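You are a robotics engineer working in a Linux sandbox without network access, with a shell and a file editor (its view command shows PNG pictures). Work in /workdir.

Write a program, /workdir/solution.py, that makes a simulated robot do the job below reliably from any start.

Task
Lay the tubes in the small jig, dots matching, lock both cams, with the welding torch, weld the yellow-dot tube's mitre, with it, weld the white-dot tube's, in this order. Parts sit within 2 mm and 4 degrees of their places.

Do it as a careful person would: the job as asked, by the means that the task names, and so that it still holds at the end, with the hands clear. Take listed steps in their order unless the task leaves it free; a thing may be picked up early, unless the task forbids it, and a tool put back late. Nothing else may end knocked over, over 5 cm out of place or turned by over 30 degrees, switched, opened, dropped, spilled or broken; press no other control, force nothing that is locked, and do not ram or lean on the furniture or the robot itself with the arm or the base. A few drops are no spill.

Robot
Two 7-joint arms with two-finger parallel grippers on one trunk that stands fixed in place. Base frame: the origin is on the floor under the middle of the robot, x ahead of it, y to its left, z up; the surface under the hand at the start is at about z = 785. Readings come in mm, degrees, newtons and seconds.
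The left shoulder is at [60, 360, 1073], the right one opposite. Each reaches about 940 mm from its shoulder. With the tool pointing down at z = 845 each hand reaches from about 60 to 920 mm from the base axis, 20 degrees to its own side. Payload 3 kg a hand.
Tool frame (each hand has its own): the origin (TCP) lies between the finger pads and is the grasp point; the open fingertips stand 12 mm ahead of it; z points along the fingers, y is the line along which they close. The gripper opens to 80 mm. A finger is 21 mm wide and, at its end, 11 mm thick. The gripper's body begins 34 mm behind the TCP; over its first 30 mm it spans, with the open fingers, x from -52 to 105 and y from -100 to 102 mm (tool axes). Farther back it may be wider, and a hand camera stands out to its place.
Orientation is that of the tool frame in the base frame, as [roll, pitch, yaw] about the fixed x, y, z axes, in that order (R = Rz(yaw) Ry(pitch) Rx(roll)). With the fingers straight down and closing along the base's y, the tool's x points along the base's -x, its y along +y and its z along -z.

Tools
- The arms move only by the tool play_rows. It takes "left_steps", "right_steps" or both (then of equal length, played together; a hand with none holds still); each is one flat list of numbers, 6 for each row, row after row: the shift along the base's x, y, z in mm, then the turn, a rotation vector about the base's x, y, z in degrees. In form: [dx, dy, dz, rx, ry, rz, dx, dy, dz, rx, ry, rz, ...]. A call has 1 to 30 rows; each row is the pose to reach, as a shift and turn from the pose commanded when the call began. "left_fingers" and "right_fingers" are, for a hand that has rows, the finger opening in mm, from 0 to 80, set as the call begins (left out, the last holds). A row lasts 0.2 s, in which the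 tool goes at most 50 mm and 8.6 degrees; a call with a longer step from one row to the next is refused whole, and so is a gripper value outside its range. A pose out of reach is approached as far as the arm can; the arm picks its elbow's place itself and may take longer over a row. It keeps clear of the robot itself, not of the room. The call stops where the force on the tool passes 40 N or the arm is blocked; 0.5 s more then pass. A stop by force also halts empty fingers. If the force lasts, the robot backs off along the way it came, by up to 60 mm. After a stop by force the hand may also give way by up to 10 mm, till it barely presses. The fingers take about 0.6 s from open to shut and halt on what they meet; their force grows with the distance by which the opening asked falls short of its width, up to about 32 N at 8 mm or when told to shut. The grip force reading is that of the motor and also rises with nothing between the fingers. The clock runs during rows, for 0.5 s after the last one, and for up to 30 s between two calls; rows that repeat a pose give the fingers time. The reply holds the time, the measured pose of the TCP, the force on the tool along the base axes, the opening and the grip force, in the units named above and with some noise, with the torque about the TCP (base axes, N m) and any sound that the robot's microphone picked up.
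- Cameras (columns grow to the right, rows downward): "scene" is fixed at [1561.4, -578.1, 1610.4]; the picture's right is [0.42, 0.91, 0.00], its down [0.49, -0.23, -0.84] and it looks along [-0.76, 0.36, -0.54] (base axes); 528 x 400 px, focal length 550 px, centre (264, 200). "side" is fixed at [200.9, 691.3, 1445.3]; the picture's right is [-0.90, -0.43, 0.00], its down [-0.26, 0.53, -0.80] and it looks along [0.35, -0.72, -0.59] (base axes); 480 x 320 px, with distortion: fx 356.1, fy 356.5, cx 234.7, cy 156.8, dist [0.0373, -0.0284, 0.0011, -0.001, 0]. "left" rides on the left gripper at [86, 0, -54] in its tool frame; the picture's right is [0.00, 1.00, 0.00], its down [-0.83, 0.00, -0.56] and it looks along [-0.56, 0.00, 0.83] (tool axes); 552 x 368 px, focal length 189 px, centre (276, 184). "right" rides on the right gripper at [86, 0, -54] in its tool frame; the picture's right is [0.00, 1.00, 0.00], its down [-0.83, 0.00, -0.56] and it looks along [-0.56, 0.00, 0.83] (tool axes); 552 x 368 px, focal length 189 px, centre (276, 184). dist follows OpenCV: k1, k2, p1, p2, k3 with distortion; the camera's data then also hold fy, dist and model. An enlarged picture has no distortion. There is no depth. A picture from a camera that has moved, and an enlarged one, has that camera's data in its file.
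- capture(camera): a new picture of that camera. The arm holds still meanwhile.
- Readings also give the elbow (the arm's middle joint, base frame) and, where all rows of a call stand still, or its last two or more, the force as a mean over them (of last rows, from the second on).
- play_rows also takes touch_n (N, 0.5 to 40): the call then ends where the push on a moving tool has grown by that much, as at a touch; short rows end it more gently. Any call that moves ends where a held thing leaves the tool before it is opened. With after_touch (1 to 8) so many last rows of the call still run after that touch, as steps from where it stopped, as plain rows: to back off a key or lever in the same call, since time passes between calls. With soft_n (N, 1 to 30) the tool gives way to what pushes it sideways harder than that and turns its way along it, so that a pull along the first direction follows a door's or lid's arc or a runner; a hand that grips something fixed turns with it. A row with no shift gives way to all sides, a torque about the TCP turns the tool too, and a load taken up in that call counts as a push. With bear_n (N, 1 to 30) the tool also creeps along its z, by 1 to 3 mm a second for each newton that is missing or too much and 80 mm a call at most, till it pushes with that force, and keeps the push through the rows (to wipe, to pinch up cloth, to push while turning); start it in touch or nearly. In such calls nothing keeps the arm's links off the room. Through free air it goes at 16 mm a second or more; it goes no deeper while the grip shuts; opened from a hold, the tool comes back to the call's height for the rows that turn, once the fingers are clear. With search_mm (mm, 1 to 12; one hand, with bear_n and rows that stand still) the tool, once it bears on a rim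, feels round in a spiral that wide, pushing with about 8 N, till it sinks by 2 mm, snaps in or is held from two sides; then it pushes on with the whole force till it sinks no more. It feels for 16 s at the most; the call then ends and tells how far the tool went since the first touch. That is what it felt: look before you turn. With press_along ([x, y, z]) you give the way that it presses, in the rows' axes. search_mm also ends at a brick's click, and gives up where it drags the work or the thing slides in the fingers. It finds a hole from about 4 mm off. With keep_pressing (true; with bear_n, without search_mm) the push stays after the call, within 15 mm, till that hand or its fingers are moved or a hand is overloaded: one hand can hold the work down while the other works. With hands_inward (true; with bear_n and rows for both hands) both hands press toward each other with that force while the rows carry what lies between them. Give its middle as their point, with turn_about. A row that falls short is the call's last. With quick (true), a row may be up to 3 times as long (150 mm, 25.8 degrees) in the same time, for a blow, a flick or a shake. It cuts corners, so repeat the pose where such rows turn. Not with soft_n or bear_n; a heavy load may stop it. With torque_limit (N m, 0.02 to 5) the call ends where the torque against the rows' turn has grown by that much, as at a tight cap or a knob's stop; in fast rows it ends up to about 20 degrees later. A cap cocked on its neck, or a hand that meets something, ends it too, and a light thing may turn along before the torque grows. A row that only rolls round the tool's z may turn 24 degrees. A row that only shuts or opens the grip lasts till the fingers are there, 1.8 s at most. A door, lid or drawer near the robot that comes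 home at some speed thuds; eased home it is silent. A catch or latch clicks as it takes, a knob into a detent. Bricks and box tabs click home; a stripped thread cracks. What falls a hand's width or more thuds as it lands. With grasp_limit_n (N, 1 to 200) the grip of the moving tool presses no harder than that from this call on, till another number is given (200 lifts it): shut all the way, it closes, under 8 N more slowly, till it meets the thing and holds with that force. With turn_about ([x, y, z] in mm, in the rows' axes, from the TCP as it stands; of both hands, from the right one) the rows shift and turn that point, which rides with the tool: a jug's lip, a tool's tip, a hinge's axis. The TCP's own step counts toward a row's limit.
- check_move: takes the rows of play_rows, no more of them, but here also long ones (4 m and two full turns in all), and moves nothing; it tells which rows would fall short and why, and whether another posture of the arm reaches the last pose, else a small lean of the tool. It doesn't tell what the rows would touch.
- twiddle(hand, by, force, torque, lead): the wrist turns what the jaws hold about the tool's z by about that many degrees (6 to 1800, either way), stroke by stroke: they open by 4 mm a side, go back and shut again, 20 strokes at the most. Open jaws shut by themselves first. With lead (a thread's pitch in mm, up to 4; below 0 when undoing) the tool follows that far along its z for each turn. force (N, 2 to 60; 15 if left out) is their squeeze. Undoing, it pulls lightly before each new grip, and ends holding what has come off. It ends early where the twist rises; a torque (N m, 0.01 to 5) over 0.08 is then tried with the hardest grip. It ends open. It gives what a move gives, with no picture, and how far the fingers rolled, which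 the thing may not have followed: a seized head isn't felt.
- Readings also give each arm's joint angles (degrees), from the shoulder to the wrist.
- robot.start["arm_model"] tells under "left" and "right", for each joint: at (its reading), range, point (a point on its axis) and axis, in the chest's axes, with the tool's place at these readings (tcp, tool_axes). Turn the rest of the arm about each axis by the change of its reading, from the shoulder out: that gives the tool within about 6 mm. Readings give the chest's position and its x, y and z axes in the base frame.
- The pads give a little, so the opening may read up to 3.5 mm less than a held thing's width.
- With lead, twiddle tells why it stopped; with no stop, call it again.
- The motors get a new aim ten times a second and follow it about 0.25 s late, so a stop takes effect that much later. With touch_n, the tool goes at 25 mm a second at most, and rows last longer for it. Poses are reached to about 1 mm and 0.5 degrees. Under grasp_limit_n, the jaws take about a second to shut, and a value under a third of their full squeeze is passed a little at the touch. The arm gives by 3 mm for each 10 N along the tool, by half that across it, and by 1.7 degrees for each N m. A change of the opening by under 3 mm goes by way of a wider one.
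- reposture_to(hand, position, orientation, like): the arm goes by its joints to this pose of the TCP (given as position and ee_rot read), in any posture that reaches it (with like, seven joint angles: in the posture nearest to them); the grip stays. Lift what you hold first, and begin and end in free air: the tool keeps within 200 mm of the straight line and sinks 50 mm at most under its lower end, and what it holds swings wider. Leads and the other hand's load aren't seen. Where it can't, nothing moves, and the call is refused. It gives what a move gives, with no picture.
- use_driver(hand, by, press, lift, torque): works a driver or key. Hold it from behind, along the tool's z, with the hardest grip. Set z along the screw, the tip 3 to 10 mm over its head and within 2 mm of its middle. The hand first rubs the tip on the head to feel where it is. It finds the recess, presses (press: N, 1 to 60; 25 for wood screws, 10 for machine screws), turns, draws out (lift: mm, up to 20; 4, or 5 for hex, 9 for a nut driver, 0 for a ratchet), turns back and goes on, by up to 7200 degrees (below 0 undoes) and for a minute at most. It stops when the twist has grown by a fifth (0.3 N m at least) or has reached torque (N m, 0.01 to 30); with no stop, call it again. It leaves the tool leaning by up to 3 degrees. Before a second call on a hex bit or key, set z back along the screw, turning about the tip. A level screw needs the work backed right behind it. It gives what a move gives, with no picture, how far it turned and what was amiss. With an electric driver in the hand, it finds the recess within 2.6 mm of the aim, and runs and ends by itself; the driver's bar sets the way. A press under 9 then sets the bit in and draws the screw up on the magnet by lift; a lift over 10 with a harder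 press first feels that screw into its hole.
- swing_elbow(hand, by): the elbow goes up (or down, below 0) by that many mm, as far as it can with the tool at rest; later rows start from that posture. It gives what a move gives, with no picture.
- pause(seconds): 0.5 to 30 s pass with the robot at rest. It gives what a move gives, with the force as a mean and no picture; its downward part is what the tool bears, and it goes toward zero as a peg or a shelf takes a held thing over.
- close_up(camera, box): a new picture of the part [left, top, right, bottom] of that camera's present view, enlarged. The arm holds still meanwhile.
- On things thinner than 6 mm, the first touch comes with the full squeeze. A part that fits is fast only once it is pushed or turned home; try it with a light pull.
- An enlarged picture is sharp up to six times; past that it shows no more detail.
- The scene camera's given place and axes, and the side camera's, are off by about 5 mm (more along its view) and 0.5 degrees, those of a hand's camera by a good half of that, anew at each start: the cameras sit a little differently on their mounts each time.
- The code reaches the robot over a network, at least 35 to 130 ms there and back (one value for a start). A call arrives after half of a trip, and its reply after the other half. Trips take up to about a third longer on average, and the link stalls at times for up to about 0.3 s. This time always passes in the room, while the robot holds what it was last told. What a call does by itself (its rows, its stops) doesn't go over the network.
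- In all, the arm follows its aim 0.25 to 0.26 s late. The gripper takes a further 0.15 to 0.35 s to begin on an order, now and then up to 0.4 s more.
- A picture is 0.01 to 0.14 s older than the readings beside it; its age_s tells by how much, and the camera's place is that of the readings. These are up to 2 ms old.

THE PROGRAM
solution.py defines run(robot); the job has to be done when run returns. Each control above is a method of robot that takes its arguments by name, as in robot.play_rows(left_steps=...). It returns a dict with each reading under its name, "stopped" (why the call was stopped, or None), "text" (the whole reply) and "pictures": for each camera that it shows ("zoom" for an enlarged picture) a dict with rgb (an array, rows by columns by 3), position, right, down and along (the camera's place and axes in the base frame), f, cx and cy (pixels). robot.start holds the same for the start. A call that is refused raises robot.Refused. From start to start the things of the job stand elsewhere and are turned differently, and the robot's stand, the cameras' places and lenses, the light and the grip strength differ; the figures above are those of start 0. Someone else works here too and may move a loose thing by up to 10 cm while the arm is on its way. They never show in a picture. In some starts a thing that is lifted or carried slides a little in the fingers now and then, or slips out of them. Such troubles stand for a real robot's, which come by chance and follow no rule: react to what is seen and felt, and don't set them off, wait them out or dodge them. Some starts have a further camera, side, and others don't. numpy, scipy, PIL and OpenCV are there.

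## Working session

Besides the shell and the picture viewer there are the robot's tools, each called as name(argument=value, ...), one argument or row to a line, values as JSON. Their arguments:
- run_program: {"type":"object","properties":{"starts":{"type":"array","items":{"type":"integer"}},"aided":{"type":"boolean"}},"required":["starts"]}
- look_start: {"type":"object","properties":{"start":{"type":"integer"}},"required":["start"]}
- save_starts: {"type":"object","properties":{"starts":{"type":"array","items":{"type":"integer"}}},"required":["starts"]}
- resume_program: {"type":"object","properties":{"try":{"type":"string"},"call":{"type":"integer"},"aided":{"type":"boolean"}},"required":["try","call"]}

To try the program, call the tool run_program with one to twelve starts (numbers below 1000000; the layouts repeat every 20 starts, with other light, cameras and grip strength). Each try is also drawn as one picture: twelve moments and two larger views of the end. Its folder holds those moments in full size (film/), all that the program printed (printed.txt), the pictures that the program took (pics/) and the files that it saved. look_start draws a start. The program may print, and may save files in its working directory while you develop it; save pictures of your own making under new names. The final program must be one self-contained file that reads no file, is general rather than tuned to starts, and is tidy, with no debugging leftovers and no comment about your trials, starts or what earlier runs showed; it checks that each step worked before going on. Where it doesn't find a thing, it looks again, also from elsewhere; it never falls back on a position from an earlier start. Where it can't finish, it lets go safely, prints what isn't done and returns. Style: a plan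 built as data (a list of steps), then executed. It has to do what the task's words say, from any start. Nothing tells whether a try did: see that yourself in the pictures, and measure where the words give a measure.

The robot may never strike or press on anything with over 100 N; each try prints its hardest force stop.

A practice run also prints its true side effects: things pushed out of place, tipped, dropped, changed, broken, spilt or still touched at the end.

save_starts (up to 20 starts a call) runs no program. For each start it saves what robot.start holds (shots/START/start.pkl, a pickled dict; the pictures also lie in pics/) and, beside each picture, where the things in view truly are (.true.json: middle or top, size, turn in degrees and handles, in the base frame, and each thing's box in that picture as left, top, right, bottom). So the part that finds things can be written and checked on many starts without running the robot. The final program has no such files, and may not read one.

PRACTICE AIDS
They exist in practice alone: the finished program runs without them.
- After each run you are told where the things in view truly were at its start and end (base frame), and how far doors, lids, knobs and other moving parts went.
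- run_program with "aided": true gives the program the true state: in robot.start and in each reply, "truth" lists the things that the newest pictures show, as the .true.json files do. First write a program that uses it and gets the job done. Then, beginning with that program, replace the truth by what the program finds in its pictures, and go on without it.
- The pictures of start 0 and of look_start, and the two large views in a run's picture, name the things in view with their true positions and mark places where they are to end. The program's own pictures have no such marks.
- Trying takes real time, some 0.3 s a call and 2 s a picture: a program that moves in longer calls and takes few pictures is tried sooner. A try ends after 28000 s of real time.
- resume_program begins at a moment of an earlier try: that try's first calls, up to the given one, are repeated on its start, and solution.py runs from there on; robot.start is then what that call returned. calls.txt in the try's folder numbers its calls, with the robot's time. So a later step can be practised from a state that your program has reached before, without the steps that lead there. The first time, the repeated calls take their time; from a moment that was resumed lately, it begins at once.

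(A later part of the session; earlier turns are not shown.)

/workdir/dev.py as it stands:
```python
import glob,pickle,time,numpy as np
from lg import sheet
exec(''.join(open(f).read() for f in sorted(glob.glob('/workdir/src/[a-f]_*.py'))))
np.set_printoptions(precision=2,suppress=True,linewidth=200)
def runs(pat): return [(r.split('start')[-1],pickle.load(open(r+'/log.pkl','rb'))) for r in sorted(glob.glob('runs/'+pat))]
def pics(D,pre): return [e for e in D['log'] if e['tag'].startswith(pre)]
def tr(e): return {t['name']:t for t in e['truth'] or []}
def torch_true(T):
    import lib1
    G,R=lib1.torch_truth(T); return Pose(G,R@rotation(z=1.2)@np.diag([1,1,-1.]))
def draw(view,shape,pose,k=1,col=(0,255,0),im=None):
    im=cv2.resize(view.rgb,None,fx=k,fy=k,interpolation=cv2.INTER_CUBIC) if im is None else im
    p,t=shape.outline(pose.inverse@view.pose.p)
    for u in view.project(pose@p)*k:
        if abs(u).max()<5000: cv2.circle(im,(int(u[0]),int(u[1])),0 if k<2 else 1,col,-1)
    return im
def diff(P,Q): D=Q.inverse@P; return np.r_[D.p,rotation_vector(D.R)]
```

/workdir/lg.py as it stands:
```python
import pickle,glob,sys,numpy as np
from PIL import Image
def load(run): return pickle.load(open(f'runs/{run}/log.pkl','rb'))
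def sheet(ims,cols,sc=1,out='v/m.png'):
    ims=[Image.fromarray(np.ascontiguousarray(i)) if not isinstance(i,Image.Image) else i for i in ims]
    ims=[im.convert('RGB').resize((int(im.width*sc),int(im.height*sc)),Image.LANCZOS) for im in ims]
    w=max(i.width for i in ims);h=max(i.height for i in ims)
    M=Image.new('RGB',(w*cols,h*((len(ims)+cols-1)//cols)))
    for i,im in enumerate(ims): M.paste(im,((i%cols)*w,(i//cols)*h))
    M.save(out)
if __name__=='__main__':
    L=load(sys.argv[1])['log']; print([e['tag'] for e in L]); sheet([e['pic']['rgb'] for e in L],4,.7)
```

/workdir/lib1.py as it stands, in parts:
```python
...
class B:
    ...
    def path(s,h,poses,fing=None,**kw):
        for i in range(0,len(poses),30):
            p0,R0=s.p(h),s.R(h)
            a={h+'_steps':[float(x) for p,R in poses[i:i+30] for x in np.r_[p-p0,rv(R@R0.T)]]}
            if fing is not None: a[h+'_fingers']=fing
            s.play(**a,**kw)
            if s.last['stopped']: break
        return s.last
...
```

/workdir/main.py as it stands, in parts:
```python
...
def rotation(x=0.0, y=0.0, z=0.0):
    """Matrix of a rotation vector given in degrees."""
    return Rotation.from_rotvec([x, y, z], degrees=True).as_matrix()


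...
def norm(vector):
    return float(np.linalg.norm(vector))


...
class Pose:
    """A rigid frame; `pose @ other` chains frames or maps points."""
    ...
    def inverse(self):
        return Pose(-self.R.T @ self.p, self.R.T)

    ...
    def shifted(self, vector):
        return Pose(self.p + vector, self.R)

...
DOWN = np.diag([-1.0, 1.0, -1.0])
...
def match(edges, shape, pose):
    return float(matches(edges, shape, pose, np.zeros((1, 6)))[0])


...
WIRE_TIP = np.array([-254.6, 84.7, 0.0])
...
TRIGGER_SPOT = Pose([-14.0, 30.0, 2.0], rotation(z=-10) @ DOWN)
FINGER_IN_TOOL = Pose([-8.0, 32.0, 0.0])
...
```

View /workdir/v/m.png

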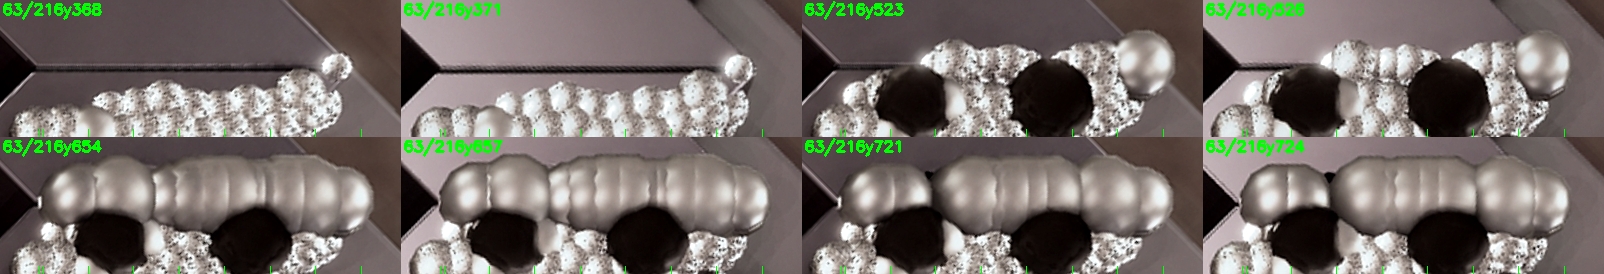

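```bash
cd /workdir && cat > t55.py <<'E'
import glob,re,sys,numpy as np
np.set_printoptions(precision=1,suppress=True,linewidth=200)
for r in sorted(sum([glob.glob('runs/'+p) for p in sys.argv[1:]],[])):
    L=[re.sub(r' +',' ',l.strip()) for l in open(r+'/log.txt')]
    acc=[];tz=[];gp=[]
    for i,t in enumerate(L):
        m=re.match(r'< (track_torch|measure_tip) (True|False) tip in hand \[([^\]]*)\] <\[([^\]]*)\] \[([^\]]*)\]',t)
        if m:
            cur=np.array(m.group(3).split(),float); pos=np.array(m.group(4).split(),float); eu=np.array(m.group(5).split(),float)
        if t.startswith('< mean_torque'): Tm=np.array(t.split('[')[1].strip(' ]').split(),float)
        if t.startswith('> weld_runs'): acc=[];tz=[];gp=[];g0=None
        m=re.match(r'#(\d+) [\d.]+ play \(l (\d+) \([^)]*\) F \(([^)]*)\) T \[([^\]]*)\] gap ([\d.]+).*\(r \d+ \([^)]*\) F \(([^)]*)\) T \[([^\]]*)\] gap ([\d.]+)',t)
        if m and 'heard' not in t and not L[i-1].startswith('> weld_run:'):
            acc.append(float(m.group(3).split()[0])); tz.append(float(m.group(7).split()[2])-Tm[2]); gp.append(float(m.group(5))); rg=m.group(8)
        if t.startswith('< weld_runs') and acc:
            print(r[5:8],r.split('start')[1],t[12],'eu',eu,'pos',pos,'rgap',rg,'Fx %.1f dTz %.3f max %.2f'%(np.mean(acc),np.mean(tz),max(tz)),len(acc))
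E
python3 t55.py '04[5-9]*' '063*'
```

```text
045 161 y eu [ -0.4  13.6 178.5] pos [10.6 -0.6  3.6] rgap 35.10 Fx 1.8 dTz 0.092 max 0.13 6
045 161 y eu [  4.5  15.5 179.9] pos [ 8.8 -0.3  3.7] rgap 35.10 Fx 1.6 dTz 0.098 max 0.13 5
045 161 w eu [  3.8  16.  179.8] pos [ 8.7 -0.3  3.7] rgap 35.00 Fx 0.9 dTz 0.094 max 0.11 5
045 163 y eu [   1.6    3.7 -178.6] pos [13.5  0.5 -0.4] rgap 34.80 Fx 1.7 dTz -0.036 max 0.01 7
045 163 w eu [   1.8    2.7 -178.4] pos [14.   0.6 -0.7] rgap 34.80 Fx 1.6 dTz 0.023 max 0.06 3
045 169 y eu [ -0.2  13.1 179. ] pos [11.7 -0.4  3.7] rgap 34.90 Fx 1.4 dTz 0.093 max 0.11 3
045 169 w eu [ -1.6  12.  179.5] pos [10.9 -0.2  3.2] rgap 34.90 Fx 1.6 dTz 0.067 max 0.12 4
045 169 w eu [ -0.5  11.7 179.4] pos [10.9 -0.3  3.3] rgap 34.90 Fx 1.9 dTz 0.110 max 0.11 2
045 170 y eu [   2.1   -0.3 -178.9] pos [10.4  0.5 -1.2] rgap 34.90 Fx 1.6 dTz -0.017 max 0.00 3
045 170 w eu [   2.6   -1.4 -178.7] pos [10.5  0.6 -1.6] rgap 35.00 Fx 1.7 dTz -0.030 max 0.00 4
046 166 y eu [  1.5   2.4 179.8] pos [13.5 -0.1 -1.1] rgap 34.50 Fx 1.6 dTz 0.003 max 0.05 3
046 166 w eu [  -0.4   -0.  -178.7] pos [13.3  0.7 -2.2] rgap 35.00 Fx 1.7 dTz 0.010 max 0.07 8
046 172 y eu [   2.     2.4 -179.1] pos [12.4  0.3 -0.7] rgap 34.80 Fx 1.7 dTz 0.005 max 0.05 6
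046 172 w eu [   1.1    0.6 -178.7] pos [11.8  0.5 -1.4] rgap 34.80 Fx 1.5 dTz -0.002 max 0.03 4
046 173 y eu [   2.3    0.3 -179.4] pos [12.5 -0.  -1.3] rgap 35.10 Fx 0.8 dTz -0.007 max 0.08 4
046 173 w eu [   1.4   -2.3 -178.8] pos [12.1  0.3 -1.9] rgap 35.10 Fx 0.7 dTz -0.048 max 0.01 5
046 181 y eu [  4.5  12.3 179.9] pos [ 8.9 -0.5  2.7] rgap 35.30 Fx 1.2 dTz 0.070 max 0.14 7
046 181 w eu [  4.4  12.9 179.9] pos [ 8.9 -0.2  2.8] rgap 35.30 Fx 1.8 dTz 0.089 max 0.12 10
046 184 y eu [ -1.2   7.9 179.4] pos [19.4 -0.2  2.5] rgap 35.00 Fx 1.7 dTz 0.130 max 0.17 8
046 184 w eu [  0.2   7.7 179.6] pos [18.6 -0.2  2.3] rgap 35.00 Fx 1.4 dTz 0.090 max 0.16 4
046 189 y eu [ -2.3  -6.2 179.7] pos [10.3 -0.3 -4.1] rgap 34.60 Fx 1.4 dTz 0.070 max 0.08 2
046 189 w eu [ -0.5  -6.5 179.7] pos [ 9.2 -0.6 -4.2] rgap 34.60 Fx 1.6 dTz 0.080 max 0.08 3
047 182 y eu [   2.6    3.7 -179.7] pos [12.9 -0.1  0.4] rgap 35.30 Fx 1.7 dTz 0.044 max 0.08 7
047 182 w eu [   2.2    0.3 -178.8] pos [12.5  0.3 -1.2] rgap 35.30 Fx 1.9 dTz 0.053 max 0.08 4
047 185 y eu [   3.1    2.1 -179.4] pos [ 9.1  0.  -0.9] rgap 34.40 Fx 1.3 dTz -0.028 max 0.02 6
047 185 w eu [   1.5    2.  -179.1] pos [ 8.8  0.2 -0.7] rgap 34.40 Fx 1.9 dTz 0.028 max 0.06 5
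047 187 y eu [   2.    -2.6 -178.4] pos [14.1  0.3 -2.9] rgap 35.00 Fx 1.2 dTz -0.004 max 0.02 5
047 187 w eu [  -0.7   -1.9 -178.3] pos [15.3  0.6 -2.7] rgap 35.00 Fx 1.4 dTz -0.020 max 0.04 5
047 191 y eu [   1.     4.1 -179.3] pos [14.3 -0.   0.4] rgap 34.80 Fx 1.3 dTz 0.002 max 0.04 6
047 191 w eu [   0.6    3.9 -179.2] pos [14.4  0.1  0.3] rgap 34.80 Fx 1.4 dTz -0.070 max -0.06 2
047 194 y eu [  1.7   0.3 179.7] pos [13.6 -0.4 -1.7] rgap 34.90 Fx 1.2 dTz -0.010 max 0.04 5
047 194 w eu [  2.   -0.4 179.9] pos [13.9 -0.3 -2.2] rgap 34.90 Fx 2.0 dTz 0.016 max 0.05 7
047 199 y eu [   1.8    0.9 -179.4] pos [12.6  0.1 -1.4] rgap 35.00 Fx 1.6 dTz 0.033 max 0.07 6
047 199 w eu [   0.9   -3.9 -178.3] pos [12.4  0.6 -3.2] rgap 35.00 Fx 2.0 dTz 0.053 max 0.09 4
048 180 y eu [   4.2    1.6 -179.4] pos [10.8 -0.  -1. ] rgap 35.00 Fx 0.7 dTz -0.060 max -0.04 3
048 180 w eu [   3.9    0.8 -179. ] pos [10.3  0.1 -1.3] rgap 35.00 Fx 0.6 dTz -0.033 max -0.03 3
048 188 y eu [   1.3   -5.1 -178.4] pos [12.9  0.5 -4. ] rgap 34.90 Fx 1.4 dTz 0.017 max 0.04 6
048 188 w eu [   1.5   -5.3 -178.3] pos [12.8  0.5 -4. ] rgap 34.90 Fx 0.8 dTz -0.018 max 0.01 4
048 195 y eu [   3.4    2.1 -179.6] pos [ 9.7 -0.2 -1. ] rgap 34.60 Fx 1.8 dTz -0.010 max 0.02 7
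048 195 w eu [   4.     1.5 -179.4] pos [ 9.4 -0.1 -1.2] rgap 34.50 Fx 1.5 dTz -0.035 max 0.01 2
048 196 y eu [   0.4    4.9 -179.7] pos [16.3 -0.   0.7] rgap 35.00 Fx 1.9 dTz 0.039 max 0.06 7
048 196 w eu [   1.6    4.4 -179.4] pos [15.5  0.   0.5] rgap 34.70 Fx 1.4 dTz -0.038 max 0.00 5
048 197 y eu [   2.8    2.4 -179.6] pos [14.2 -0.3 -0.7] rgap 34.90 Fx 0.8 dTz -0.030 max 0.01 5
048 197 y eu [   1.9    1.7 -179.3] pos [13.8 -0.1 -1.1] rgap 34.90 Fx 1.0 dTz -0.013 max 0.02 3
048 197 w eu [   2.7    1.1 -179.1] pos [13.8 -0.1 -1.3] rgap 34.90 Fx 1.3 dTz -0.033 max 0.00 7
048 198 y eu [   2.2    2.1 -179.5] pos [10.7 -0.1 -0.8] rgap 34.80 Fx 1.8 dTz 0.003 max 0.03 6
048 198 w eu [   1.     0.6 -179.1] pos [10.3  0.2 -1.1] rgap 34.80 Fx 1.7 dTz 0.003 max 0.05 6
049 201 y eu [  3.5  14.4 179.8] pos [10.  -0.4  3.7] rgap 35.10 Fx 1.8 dTz 0.093 max 0.14 7
049 201 w eu [  2.5  14.8 179.7] pos [10.  -0.4  3.8] rgap 35.10 Fx 1.2 dTz 0.084 max 0.13 5
049 204 y eu [   7.6  -12.3 -177.8] pos [11.4  0.1 -6.5] rgap 35.30 Fx 0.0 dTz 0.250 max 0.32 4
049 204 y eu [ -0.8   3.8 179.8] pos [12.3 -0.1  0.2] rgap 34.60 Fx 1.1 dTz 0.063 max 0.09 3
049 204 w eu [ -0.8   3.9 179.8] pos [12.2 -0.1  0. ] rgap 34.60 Fx 1.7 dTz 0.084 max 0.13 5
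049 209 y eu [ -1.9  14.7 179.3] pos [10.9 -0.2  4. ] rgap 34.80 Fx 1.7 dTz 0.078 max 0.11 6
049 209 w eu [ -2.4  14.4 179.5] pos [10.4 -0.1  3.7] rgap 34.80 Fx 1.9 dTz 0.062 max 0.09 4
049 215 y eu [   4.3    1.6 -179.7] pos [10.5 -0.3 -0.8] rgap 34.80 Fx 0.8 dTz -0.012 max 0.01 4
049 215 w eu [   0.     1.2 -179.6] pos [12.8  0.1 -1. ] rgap 34.80 Fx 0.3 dTz -0.030 max -0.03 1
049 215 w eu [   0.     1.9 -178.6] pos [17.1  0.6 -0.9] rgap 34.80 Fx 0.2 dTz -0.035 max -0.02 2
049 217 y eu [   1.7    1.9 -178.5] pos [ 9.9  0.3 -0.8] rgap 34.90 Fx 1.3 dTz 0.003 max 0.01 4
049 217 w eu [   2.9    1.2 -178.4] pos [ 9.5  0.3 -1. ] rgap 34.90 Fx 1.3 dTz -0.050 max 0.04 8
049 219 y eu [   4.1    1.5 -178.7] pos [ 9.3  0.  -0.9] rgap 35.30 Fx 1.0 dTz -0.030 max -0.03 3
049 219 w eu [   3.7    1.5 -178.6] pos [ 9.7  0.1 -1.1] rgap 35.30 Fx 1.2 dTz 0.003 max 0.06 3
063 202 y eu [   2.6    5.5 -179.7] pos [13.2 -0.2  0.7] rgap 35.00 Fx 1.4 dTz -0.006 max 0.02 5
063 202 w eu [   2.3    5.4 -179.7] pos [13.1 -0.1  0.9] rgap 35.00 Fx 0.2 dTz -0.013 max -0.01 3
063 210 y eu [   2.8    0.7 -178.5] pos [ 9.2  0.3 -1.6] rgap 34.60 Fx 1.5 dTz -0.052 max 0.00 5
063 210 w eu [   2.7    0.3 -178.6] pos [ 9.4  0.3 -1.7] rgap 34.60 Fx 1.3 dTz -0.025 max -0.02 2
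063 216 y eu [ -0.1  17.7 179.7] pos [12.2 -0.1  5.7] rgap 35.10 Fx 1.8 dTz 0.065 max 0.08 2
063 216 y eu [  -2.2   11.  -178.9] pos [13.5  0.5  3.8] rgap 35.10 Fx 0.6 dTz 0.000 max 0.07 4
063 216 y eu [   0.2    9.2 -178.8] pos [12.7  0.5  2.3] rgap 35.10 Fx 1.3 dTz 0.010 max 0.01 2
063 216 y eu [  0.3   7.  179.9] pos [14.5 -0.2  1.8] rgap 35.00 Fx 1.9 dTz 0.045 max 0.11 6
063 216 y eu [  -2.4    1.  -178.5] pos [19.1  1.  -0.6] rgap 35.10 Fx 1.3 dTz 0.047 max 0.11 7
063 216 y eu [  -0.2    0.4 -178.5] pos [19.5  0.9 -0.4] rgap 35.10 Fx 1.4 dTz 0.020 max 0.06 4
063 221 y eu [   2.3   -2.8 -179.8] pos [ 8.7 -0.1 -2.4] rgap 34.70 Fx 1.1 dTz 0.044 max 0.08 5
063 221 w eu [  0.   -0.2 179. ] pos [10.9 -0.4 -1.6] rgap 34.70 Fx 1.2 dTz 0.082 max 0.10 5
063 224 y eu [ -0.4  10.5 180. ] pos [16.  -0.2  3.3] rgap 34.80 Fx 1.5 dTz 0.093 max 0.13 6
063 224 w eu [  0.3  10.2 179.9] pos [15.1 -0.2  3.1] rgap 34.80 Fx 1.9 dTz 0.089 max 0.15 7
063 229 y eu [ -2.7  -0.1 179.6] pos [10.7  0.  -1.1] rgap 35.10 Fx 1.6 dTz 0.130 max 0.14 5
063 229 w eu [ -2.7  -0.2 179.4] pos [11.  -0.  -1.1] rgap 35.10 Fx 2.2 dTz 0.080 max 0.12 5
```

```bash
cd /workdir && cat > t56.py <<'E'
from dev import *
import sys,re,os
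TORCH_GRIP = Pose([13.0, 0.0, 1.5], rotation(z=180)); TRIGGER_SPOT = Pose([-14.0, 30.0, 2.0], rotation(z=-10) @ DOWN); FINGER_IN_TOOL = Pose([-8.0, 32.0, 0.0])
rows=[]
for r in sorted(sum([glob.glob('runs/'+p) for p in sys.argv[1:]],[])):
    if not os.path.exists(r+'/log.pkl'): continue
    L=[{k:e[k] for k in('tag','n','left','right','held')} for e in pickle.load(open(r+'/log.pkl','rb'))['log']]
    T=open(r+'/log.txt').read()
    passes=[int(m.group(1)) for m in re.finditer(r'> weld_run:\w+\n *#(\d+) [\d.]+ play \(l (2\d|30) ',T)]
    def err(e,push):
        H=Pose(*e['held']); t=H.shifted([0,-(H@TORCH_GRIP.p)[1],0])@TRIGGER_SPOT
        return t.inverse@(Pose(*e['right']).inverse@(Pose(*e['left'])@FINGER_IN_TOOL).p)+[0,push,0]
    for n in passes:
        i=max(k for k,e in enumerate(L) if e['n']<n)
        if i+2>=len(L) or 'line_up' not in L[i+1]['tag']: continue
        a,b,c=L[i],L[i+1],L[i+2]
        cr=Pose(*c['held'])@WIRE_TIP-Pose(*b['held'])@WIRE_TIP
        e0,e1=err(dict(a,held=b['held']),4.2),err(b,0)
        rows.append((r[5:8]+'_'+r.split('start')[1],n,e0,e1,cr))
        print(rows[-1][0],n,'e0',e0,'e1',e1,'dz %5.1f'%(e1[2]-e0[2]),'creep',cr)
pickle.dump(rows,open('v/drag.pkl','wb'))
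E
python3 t56.py '04[5-9]*' '063*'; sed -n 1,3p runs/063_start216/calls.txt; sed -n 354p runs/063_start216/calls.txt | cut -c1-600
```

```text
045_161 268 e0 [-0.09 -0.87 -0.75] e1 [0.34 0.22 0.6 ] dz   1.3 creep [-0.08  0.08  0.36]
045_161 336 e0 [-1.16 -0.4   0.26] e1 [ 0.67 -0.02  0.09] dz  -0.2 creep [0.01 0.05 0.03]
045_163 246 e0 [-0.22 -0.13  0.8 ] e1 [ 0.93 -0.92  0.25] dz  -0.5 creep [ 0.03  0.09 -0.04]
045_163 322 e0 [-0.87 -0.27  0.43] e1 [-0.34 -0.73 -0.02] dz  -0.5 creep [0.01 0.06 0.02]
045_169 244 e0 [ 0.32 -0.54 -0.33] e1 [ 0.56 -0.79  0.64] dz   1.0 creep [-1.3  -1.32  5.67]
045_169 321 e0 [0.74 0.72 0.63] e1 [ 0.54 -0.88  0.04] dz  -0.6 creep [-0.02  0.    0.11]
045_170 194 e0 [0.44 0.22 0.11] e1 [-0.38  0.1  -0.85] dz  -1.0 creep [ 0.03  0.08 -0.18]
045_170 267 e0 [ 0.04 -0.07 -0.67] e1 [ 0.33 -0.56  0.13] dz   0.8 creep [ 0.02  0.07 -0.06]
046_166 175 e0 [ 0.   -1.54  0.27] e1 [ 0.09  0.02 -0.09] dz  -0.4 creep [ 0.09  0.24 -0.41]
046_166 239 e0 [-0.29  0.3   0.18] e1 [ 0.21 -1.25  0.14] dz  -0.0 creep [0.63 2.21 0.5 ]
046_172 183 e0 [ 0.33 -0.11  0.54] e1 [ 1.04 -0.39 -0.04] dz  -0.6 creep [0.05 0.2  0.13]
046_172 247 e0 [-0.73  0.05  0.14] e1 [ 0.35 -0.52 -0.09] dz  -0.2 creep [0.03 0.1  0.03]
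046_173 252 e0 [-0.55  0.48 -0.34] e1 [-0.21 -1.6   0.86] dz   1.2 creep [ 0.03  0.1  -0.21]
046_173 305 e0 [-0.14  0.6   1.75] e1 [ 0.37 -0.97 -1.2 ] dz  -3.0 creep [0.03 0.08 0.15]
046_181 186 e0 [0.65 0.37 1.04] e1 [ 0.83 -0.34 -0.47] dz  -1.5 creep [-0.01  0.06  0.1 ]
046_181 248 e0 [-0.01 -0.17 -0.73] e1 [ 0.92 -0.82 -0.52] dz   0.2 creep [-0.04  0.04  0.2 ]
046_184 318 e0 [ 1.4  -0.35  0.52] e1 [ 0.44 -0.83 -0.99] dz  -1.5 creep [0.02 0.05 0.  ]
046_184 436 e0 [-0.12 -0.12 -0.41] e1 [ 1.68 -0.51  0.69] dz   1.1 creep [ 0.02  0.04 -0.04]
046_189 195 e0 [0.6  0.05 0.47] e1 [-0.64  0.86 -1.17] dz  -1.6 creep [-0. -0. -0.]
046_189 307 e0 [-0.47  0.37  0.27] e1 [-0.35 -0.81  0.19] dz  -0.1 creep [-0.   -0.02  0.  ]
047_182 180 e0 [-0.23  0.51 -0.06] e1 [ 1.61 -0.79 -0.27] dz  -0.2 creep [0.05 0.22 0.21]
047_182 247 e0 [ 0.84  0.18 -0.04] e1 [ 0.33 -0.21  0.58] dz   0.6 creep [0.01 0.04 0.26]
047_185 189 e0 [ 0.18 -0.75 -0.67] e1 [ 1.3  -0.3  -0.09] dz   0.6 creep [ 0.06  0.11 -0.47]
047_185 276 e0 [-0.27  0.09  0.43] e1 [ 0.4  -1.86  0.54] dz   0.1 creep [ 0.06  0.14 -0.3 ]
047_187 271 e0 [-0.45 -0.84  0.8 ] e1 [ 0.28 -0.04 -0.29] dz  -1.1 creep [ 0.02  0.08 -0.01]
047_187 327 e0 [0.76 0.17 0.01] e1 [ 0.65 -0.73  0.06] dz   0.0 creep [0.01 0.02 0.  ]
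047_191 179 e0 [ 0.49 -0.04  0.55] e1 [ 1.16 -0.99 -0.11] dz  -0.7 creep [0.   0.1  0.38]
047_191 243 e0 [-0.07  1.18  0.46] e1 [ 0.23 -0.98 -0.27] dz  -0.7 creep [0.01 0.04 0.05]
047_194 195 e0 [ 0.32 -0.33  0.88] e1 [-0.8  -0.9   0.11] dz  -0.8 creep [ 0.05  0.16 -0.  ]
047_194 248 e0 [-0.84 -0.16  0.7 ] e1 [ 0.66 -0.66  0.29] dz  -0.4 creep [ 0.04  0.12 -0.32]
047_199 221 e0 [ 0.11 -1.03  0.44] e1 [ 0.97  0.16 -0.39] dz  -0.8 creep [0.79 2.67 0.44]
047_199 346 e0 [ 0.13 -0.17 -0.61] e1 [ 0.64 -2.07  0.39] dz   1.0 creep [ 0.02  0.06 -0.01]
048_180 183 e0 [-1.08  0.1   1.02] e1 [ 1.29 -1.23 -0.68] dz  -1.7 creep [ 0.04  0.1  -0.28]
048_180 230 e0 [-0.57  1.13  0.98] e1 [ 1.14 -0.76 -0.58] dz  -1.6 creep [ 0.06  0.17 -0.19]
048_188 214 e0 [ 0.31  0.48 -0.87] e1 [-0.6   1.11 -1.76] dz  -0.9 creep [ 0.02  0.07 -0.06]
048_188 295 e0 [-1.3   0.26  0.45] e1 [ 1.45 -1.35  0.19] dz  -0.3 creep [0.01 0.03 0.02]
048_195 201 e0 [-0.49 -0.9  -0.26] e1 [ 1.35 -1.56 -0.42] dz  -0.2 creep [ 0.02  0.04 -0.11]
048_195 276 e0 [0.79 0.9  0.68] e1 [-0.66 -0.7  -0.64] dz  -1.3 creep [ 0.05  0.15 -0.05]
048_196 276 e0 [1.23 0.32 0.11] e1 [-0.88 -0.37  1.17] dz   1.1 creep [ 0.03  0.11 -0.01]
048_196 338 e0 [0.03 0.92 0.32] e1 [-1.18 -1.73 -1.58] dz  -1.9 creep [ 0.05  0.13 -0.13]
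048_197 183 e0 [ 0.69 -0.53 -0.49] e1 [-0.67 -1.35 -0.01] dz   0.5 creep [ 0.23  0.42 -1.75]
048_197 311 e0 [ 0.51 -0.98  0.32] e1 [ 0.13 -0.39 -0.45] dz  -0.8 creep [ 0.03  0.08 -0.14]
048_198 181 e0 [0.34 0.36 0.3 ] e1 [ 0.76 -0.58  0.02] dz  -0.3 creep [ 0.03  0.06 -0.21]
048_198 234 e0 [0.65 0.75 1.51] e1 [-1.16 -1.6  -0.66] dz  -2.2 creep [0.03 0.12 0.05]
049_201 204 e0 [ 0.48 -0.33 -0.25] e1 [-0.61  0.05  0.44] dz   0.7 creep [ 0.05  0.09 -0.06]
049_201 280 e0 [0.52 0.15 0.34] e1 [ 0.71 -1.64 -0.19] dz  -0.5 creep [ 0.04  0.08 -0.04]
049_204 1035 e0 [-0.61  1.07 -0.96] e1 [ 0.52 -1.53 -0.76] dz   0.2 creep [0.01 0.04 0.07]
049_204 1110 e0 [ 0.23 -0.08  1.6 ] e1 [ 1.95 -1.54 -0.24] dz  -1.8 creep [-0.   -0.02 -0.04]
049_209 199 e0 [ 1.59  0.77 -0.5 ] e1 [-0.77 -0.89  1.3 ] dz   1.8 creep [ 0.03  0.08 -0.01]
049_209 280 e0 [ 0.18 -0.69  0.22] e1 [ 2.26 -0.68 -0.19] dz  -0.4 creep [-0.01 -0.01  0.02]
049_215 235 e0 [-0.03  1.13  0.04] e1 [ 1.11 -1.58  0.19] dz   0.1 creep [ 0.06  0.14 -0.43]
049_215 310 e0 [ 0.31  0.93 -0.  ] e1 [-0.48  0.3   0.17] dz   0.2 creep [ 1.82  0.7  -6.02]
049_217 177 e0 [ 0.46 -0.18  0.68] e1 [ 0.8  -0.22 -0.69] dz  -1.4 creep [0.02 0.09 0.14]
049_217 250 e0 [0.72 0.2  0.14] e1 [ 1.07 -0.6   0.06] dz  -0.1 creep [ 0.02  0.07 -0.09]
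049_219 174 e0 [0.34 0.09 0.12] e1 [-0.72  0.72  0.05] dz  -0.1 creep [0.03 0.11 0.07]
049_219 221 e0 [-0.43  1.06 -0.16] e1 [ 0.12 -0.72 -0.39] dz  -0.2 creep [0.04 0.14 0.06]
063_202 177 e0 [-0.03 -0.64  0.48] e1 [ 1.06 -1.12 -0.36] dz  -0.8 creep [0.01 0.07 0.08]
063_202 227 e0 [0.91 0.7  0.06] e1 [-0.43 -0.47 -0.19] dz  -0.2 creep [0.01 0.05 0.05]
063_210 185 e0 [-0.86 -0.48 -1.  ] e1 [ 1.6   0.55 -0.52] dz   0.5 creep [ 0.02  0.05 -0.22]
063_210 249 e0 [ 0.61  0.57 -0.95] e1 [-0.09 -1.9   1.03] dz   2.0 creep [ 0.03  0.09 -0.11]
063_216 354 e0 [0.96 1.01 1.28] e1 [-0.94 -0.77 -2.29] dz  -3.6 creep [-0.48  1.6   5.46]
063_221 249 e0 [ 0.47  0.96 -0.65] e1 [-0.17 -2.22  0.28] dz   0.9 creep [0.02 0.01 0.44]
063_221 382 e0 [ 0.24  0.02 -0.16] e1 [ 0.81 -1.53  0.73] dz   0.9 creep [-0.03 -0.08  0.24]
063_224 337 e0 [ 0.98  0.59 -0.3 ] e1 [ 0.94 -0.81  0.18] dz   0.5 creep [-0.02  0.    0.1 ]
063_224 418 e0 [-0.25  1.43 -0.87] e1 [-0.83 -2.34  0.03] dz   0.9 creep [ 0.01  0.02 -0.02]
063_229 194 e0 [ 0.22 -0.8   0.62] e1 [-0.11 -0.64 -0.46] dz  -1.1 creep [0.   0.01 0.06]
063_229 275 e0 [-0.47 -0.89 -0.12] e1 [ 0.71 -1.11  1.18] dz   1.3 creep [0.04 0.12 0.01]
1 2.0 s play_rows
2 4.0 s play_rows
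3 5.1 s pause
354 603.1 s play_rows
```

```bash
cd /workdir && cat > t57.py <<'E'
import glob,re,sys,numpy as np
np.set_printoptions(precision=1,suppress=True,linewidth=200)
from collections import defaultdict
S=defaultdict(lambda:[0,0.0,[]])
for r in sorted(sum([glob.glob('runs/'+p) for p in sys.argv[1:]],[])):
    L=[re.sub(r' +',' ',l.strip()) for l in open(r+'/log.txt')]
    prev=None; kind=set(); rows=0; last=0
    for i,t in enumerate(L):
        m=re.match(r'#(\d+) ([\d.]+) (play|swin|repo) ',t)
        if m:
            last=int(m.group(1))
            both='(l ' in t and '(r ' in t
            n=int(re.search(r'\([lr] (\d+)',t).group(1))
            kind.add('pass' if L[i-1].startswith('> weld_run:') else 'lineup' if both else 'right' if '(r ' in t else 'left')
            rows+=n if '(r ' in t else 0
        if t.startswith('> pick_torch') or t.startswith('> square'): prev=None
        m=re.match(r'< (track_torch|measure_tip) (True|False) tip in hand \[([^\]]*)\]',t)
        if m:
            cur=np.array(m.group(3).split(),float)
            if prev is not None and m.group(1)=='track_torch':
                k='+'.join(sorted(kind)) or 'rest'; S[k][0]+=1; S[k][1]+=rows*.2
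                if np.linalg.norm(cur-prev)>1.5 or m.group(2)=='False': S[k][2].append('%s#%d%s%s'%(r.split('start')[1],last,'' if m.group(2)=='True' else 'F',cur-prev))
            prev=cur; kind=set(); rows=0
for k,(n,t,ev) in S.items(): print(k,n,'moving s %.0f'%t,'events',len(ev),'\n   ',*(ev if k in('pass','lineup','rest','left') else []))
E
python3 t57.py '04[4-9]*' '063*'
```

```text
right 193 moving s 274 events 29 
   
rest 242 moving s 0 events 21 
    201#231F[-0.5 -7.4 -5.7] 204#210F[-1.1  0.2  2.6] 204#221F[ 0.1  0.  -0.2] 204#232F[ 1.1  0.1 -2.3] 204#243F[-0.5  0.1  1.3] 204#254F[-0.8  0.2  2.1] 204#265F[ 1.   0.1 -2.3] 204#276F[-0.5  0.   1.3] 204#287F[-0.   0.   0.1] 204#287F[-0.1  0.   0.1] 204#300F[ 1.2  0.  -2.6] 204#311F[ 0.3 -0.  -0.7] 204#322F[-0.1  0.   0.2] 204#333F[ 0.  0. -0.] 204#344F[ 0.2  0.  -0.5] 204#355F[-1.2  0.1  2.9] 204#366F[ 1.2  0.  -2.6] 204#377F[ 0.4  0.  -0.9] 204#802F[0. 0. 0.] 204#975F[0. 0. 0.] 216#530[0.  0.1 1.9]
left 84 moving s 0 events 0 
   
left+right 87 moving s 130 events 4 
   
lineup 375 moving s 770 events 10 
    161#215F[  3.7  -6.4 -14.5] 163#231[ 1.1  1.6 -7.2] 166#233[ 0.2  0.7 -1.4] 204#783[-0.6  0.4 -8.3] 204#786[-0.8  0.7 -8.4] 204#789[ -1.5   1.1 -11.6] 204#792F[0. 0. 0.] 216#298F[-7.6  1.3 27.4] 216#426F[-3.4 -0.6 16.7] 221#388F[-0.6 -3.8 -2.8]
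pass 73 moving s 419 events 6 
    169#244F[-1.3 -1.3  5.7] 166#239[0.6 2.2 0.5] 199#221[0.8 2.7 0.4] 197#183[ 0.2  0.4 -1.7] 215#310F[ 1.8  0.7 -6. ] 216#354[-0.5  1.6  5.5]
left+pass+right 38 moving s 229 events 16 
   
```

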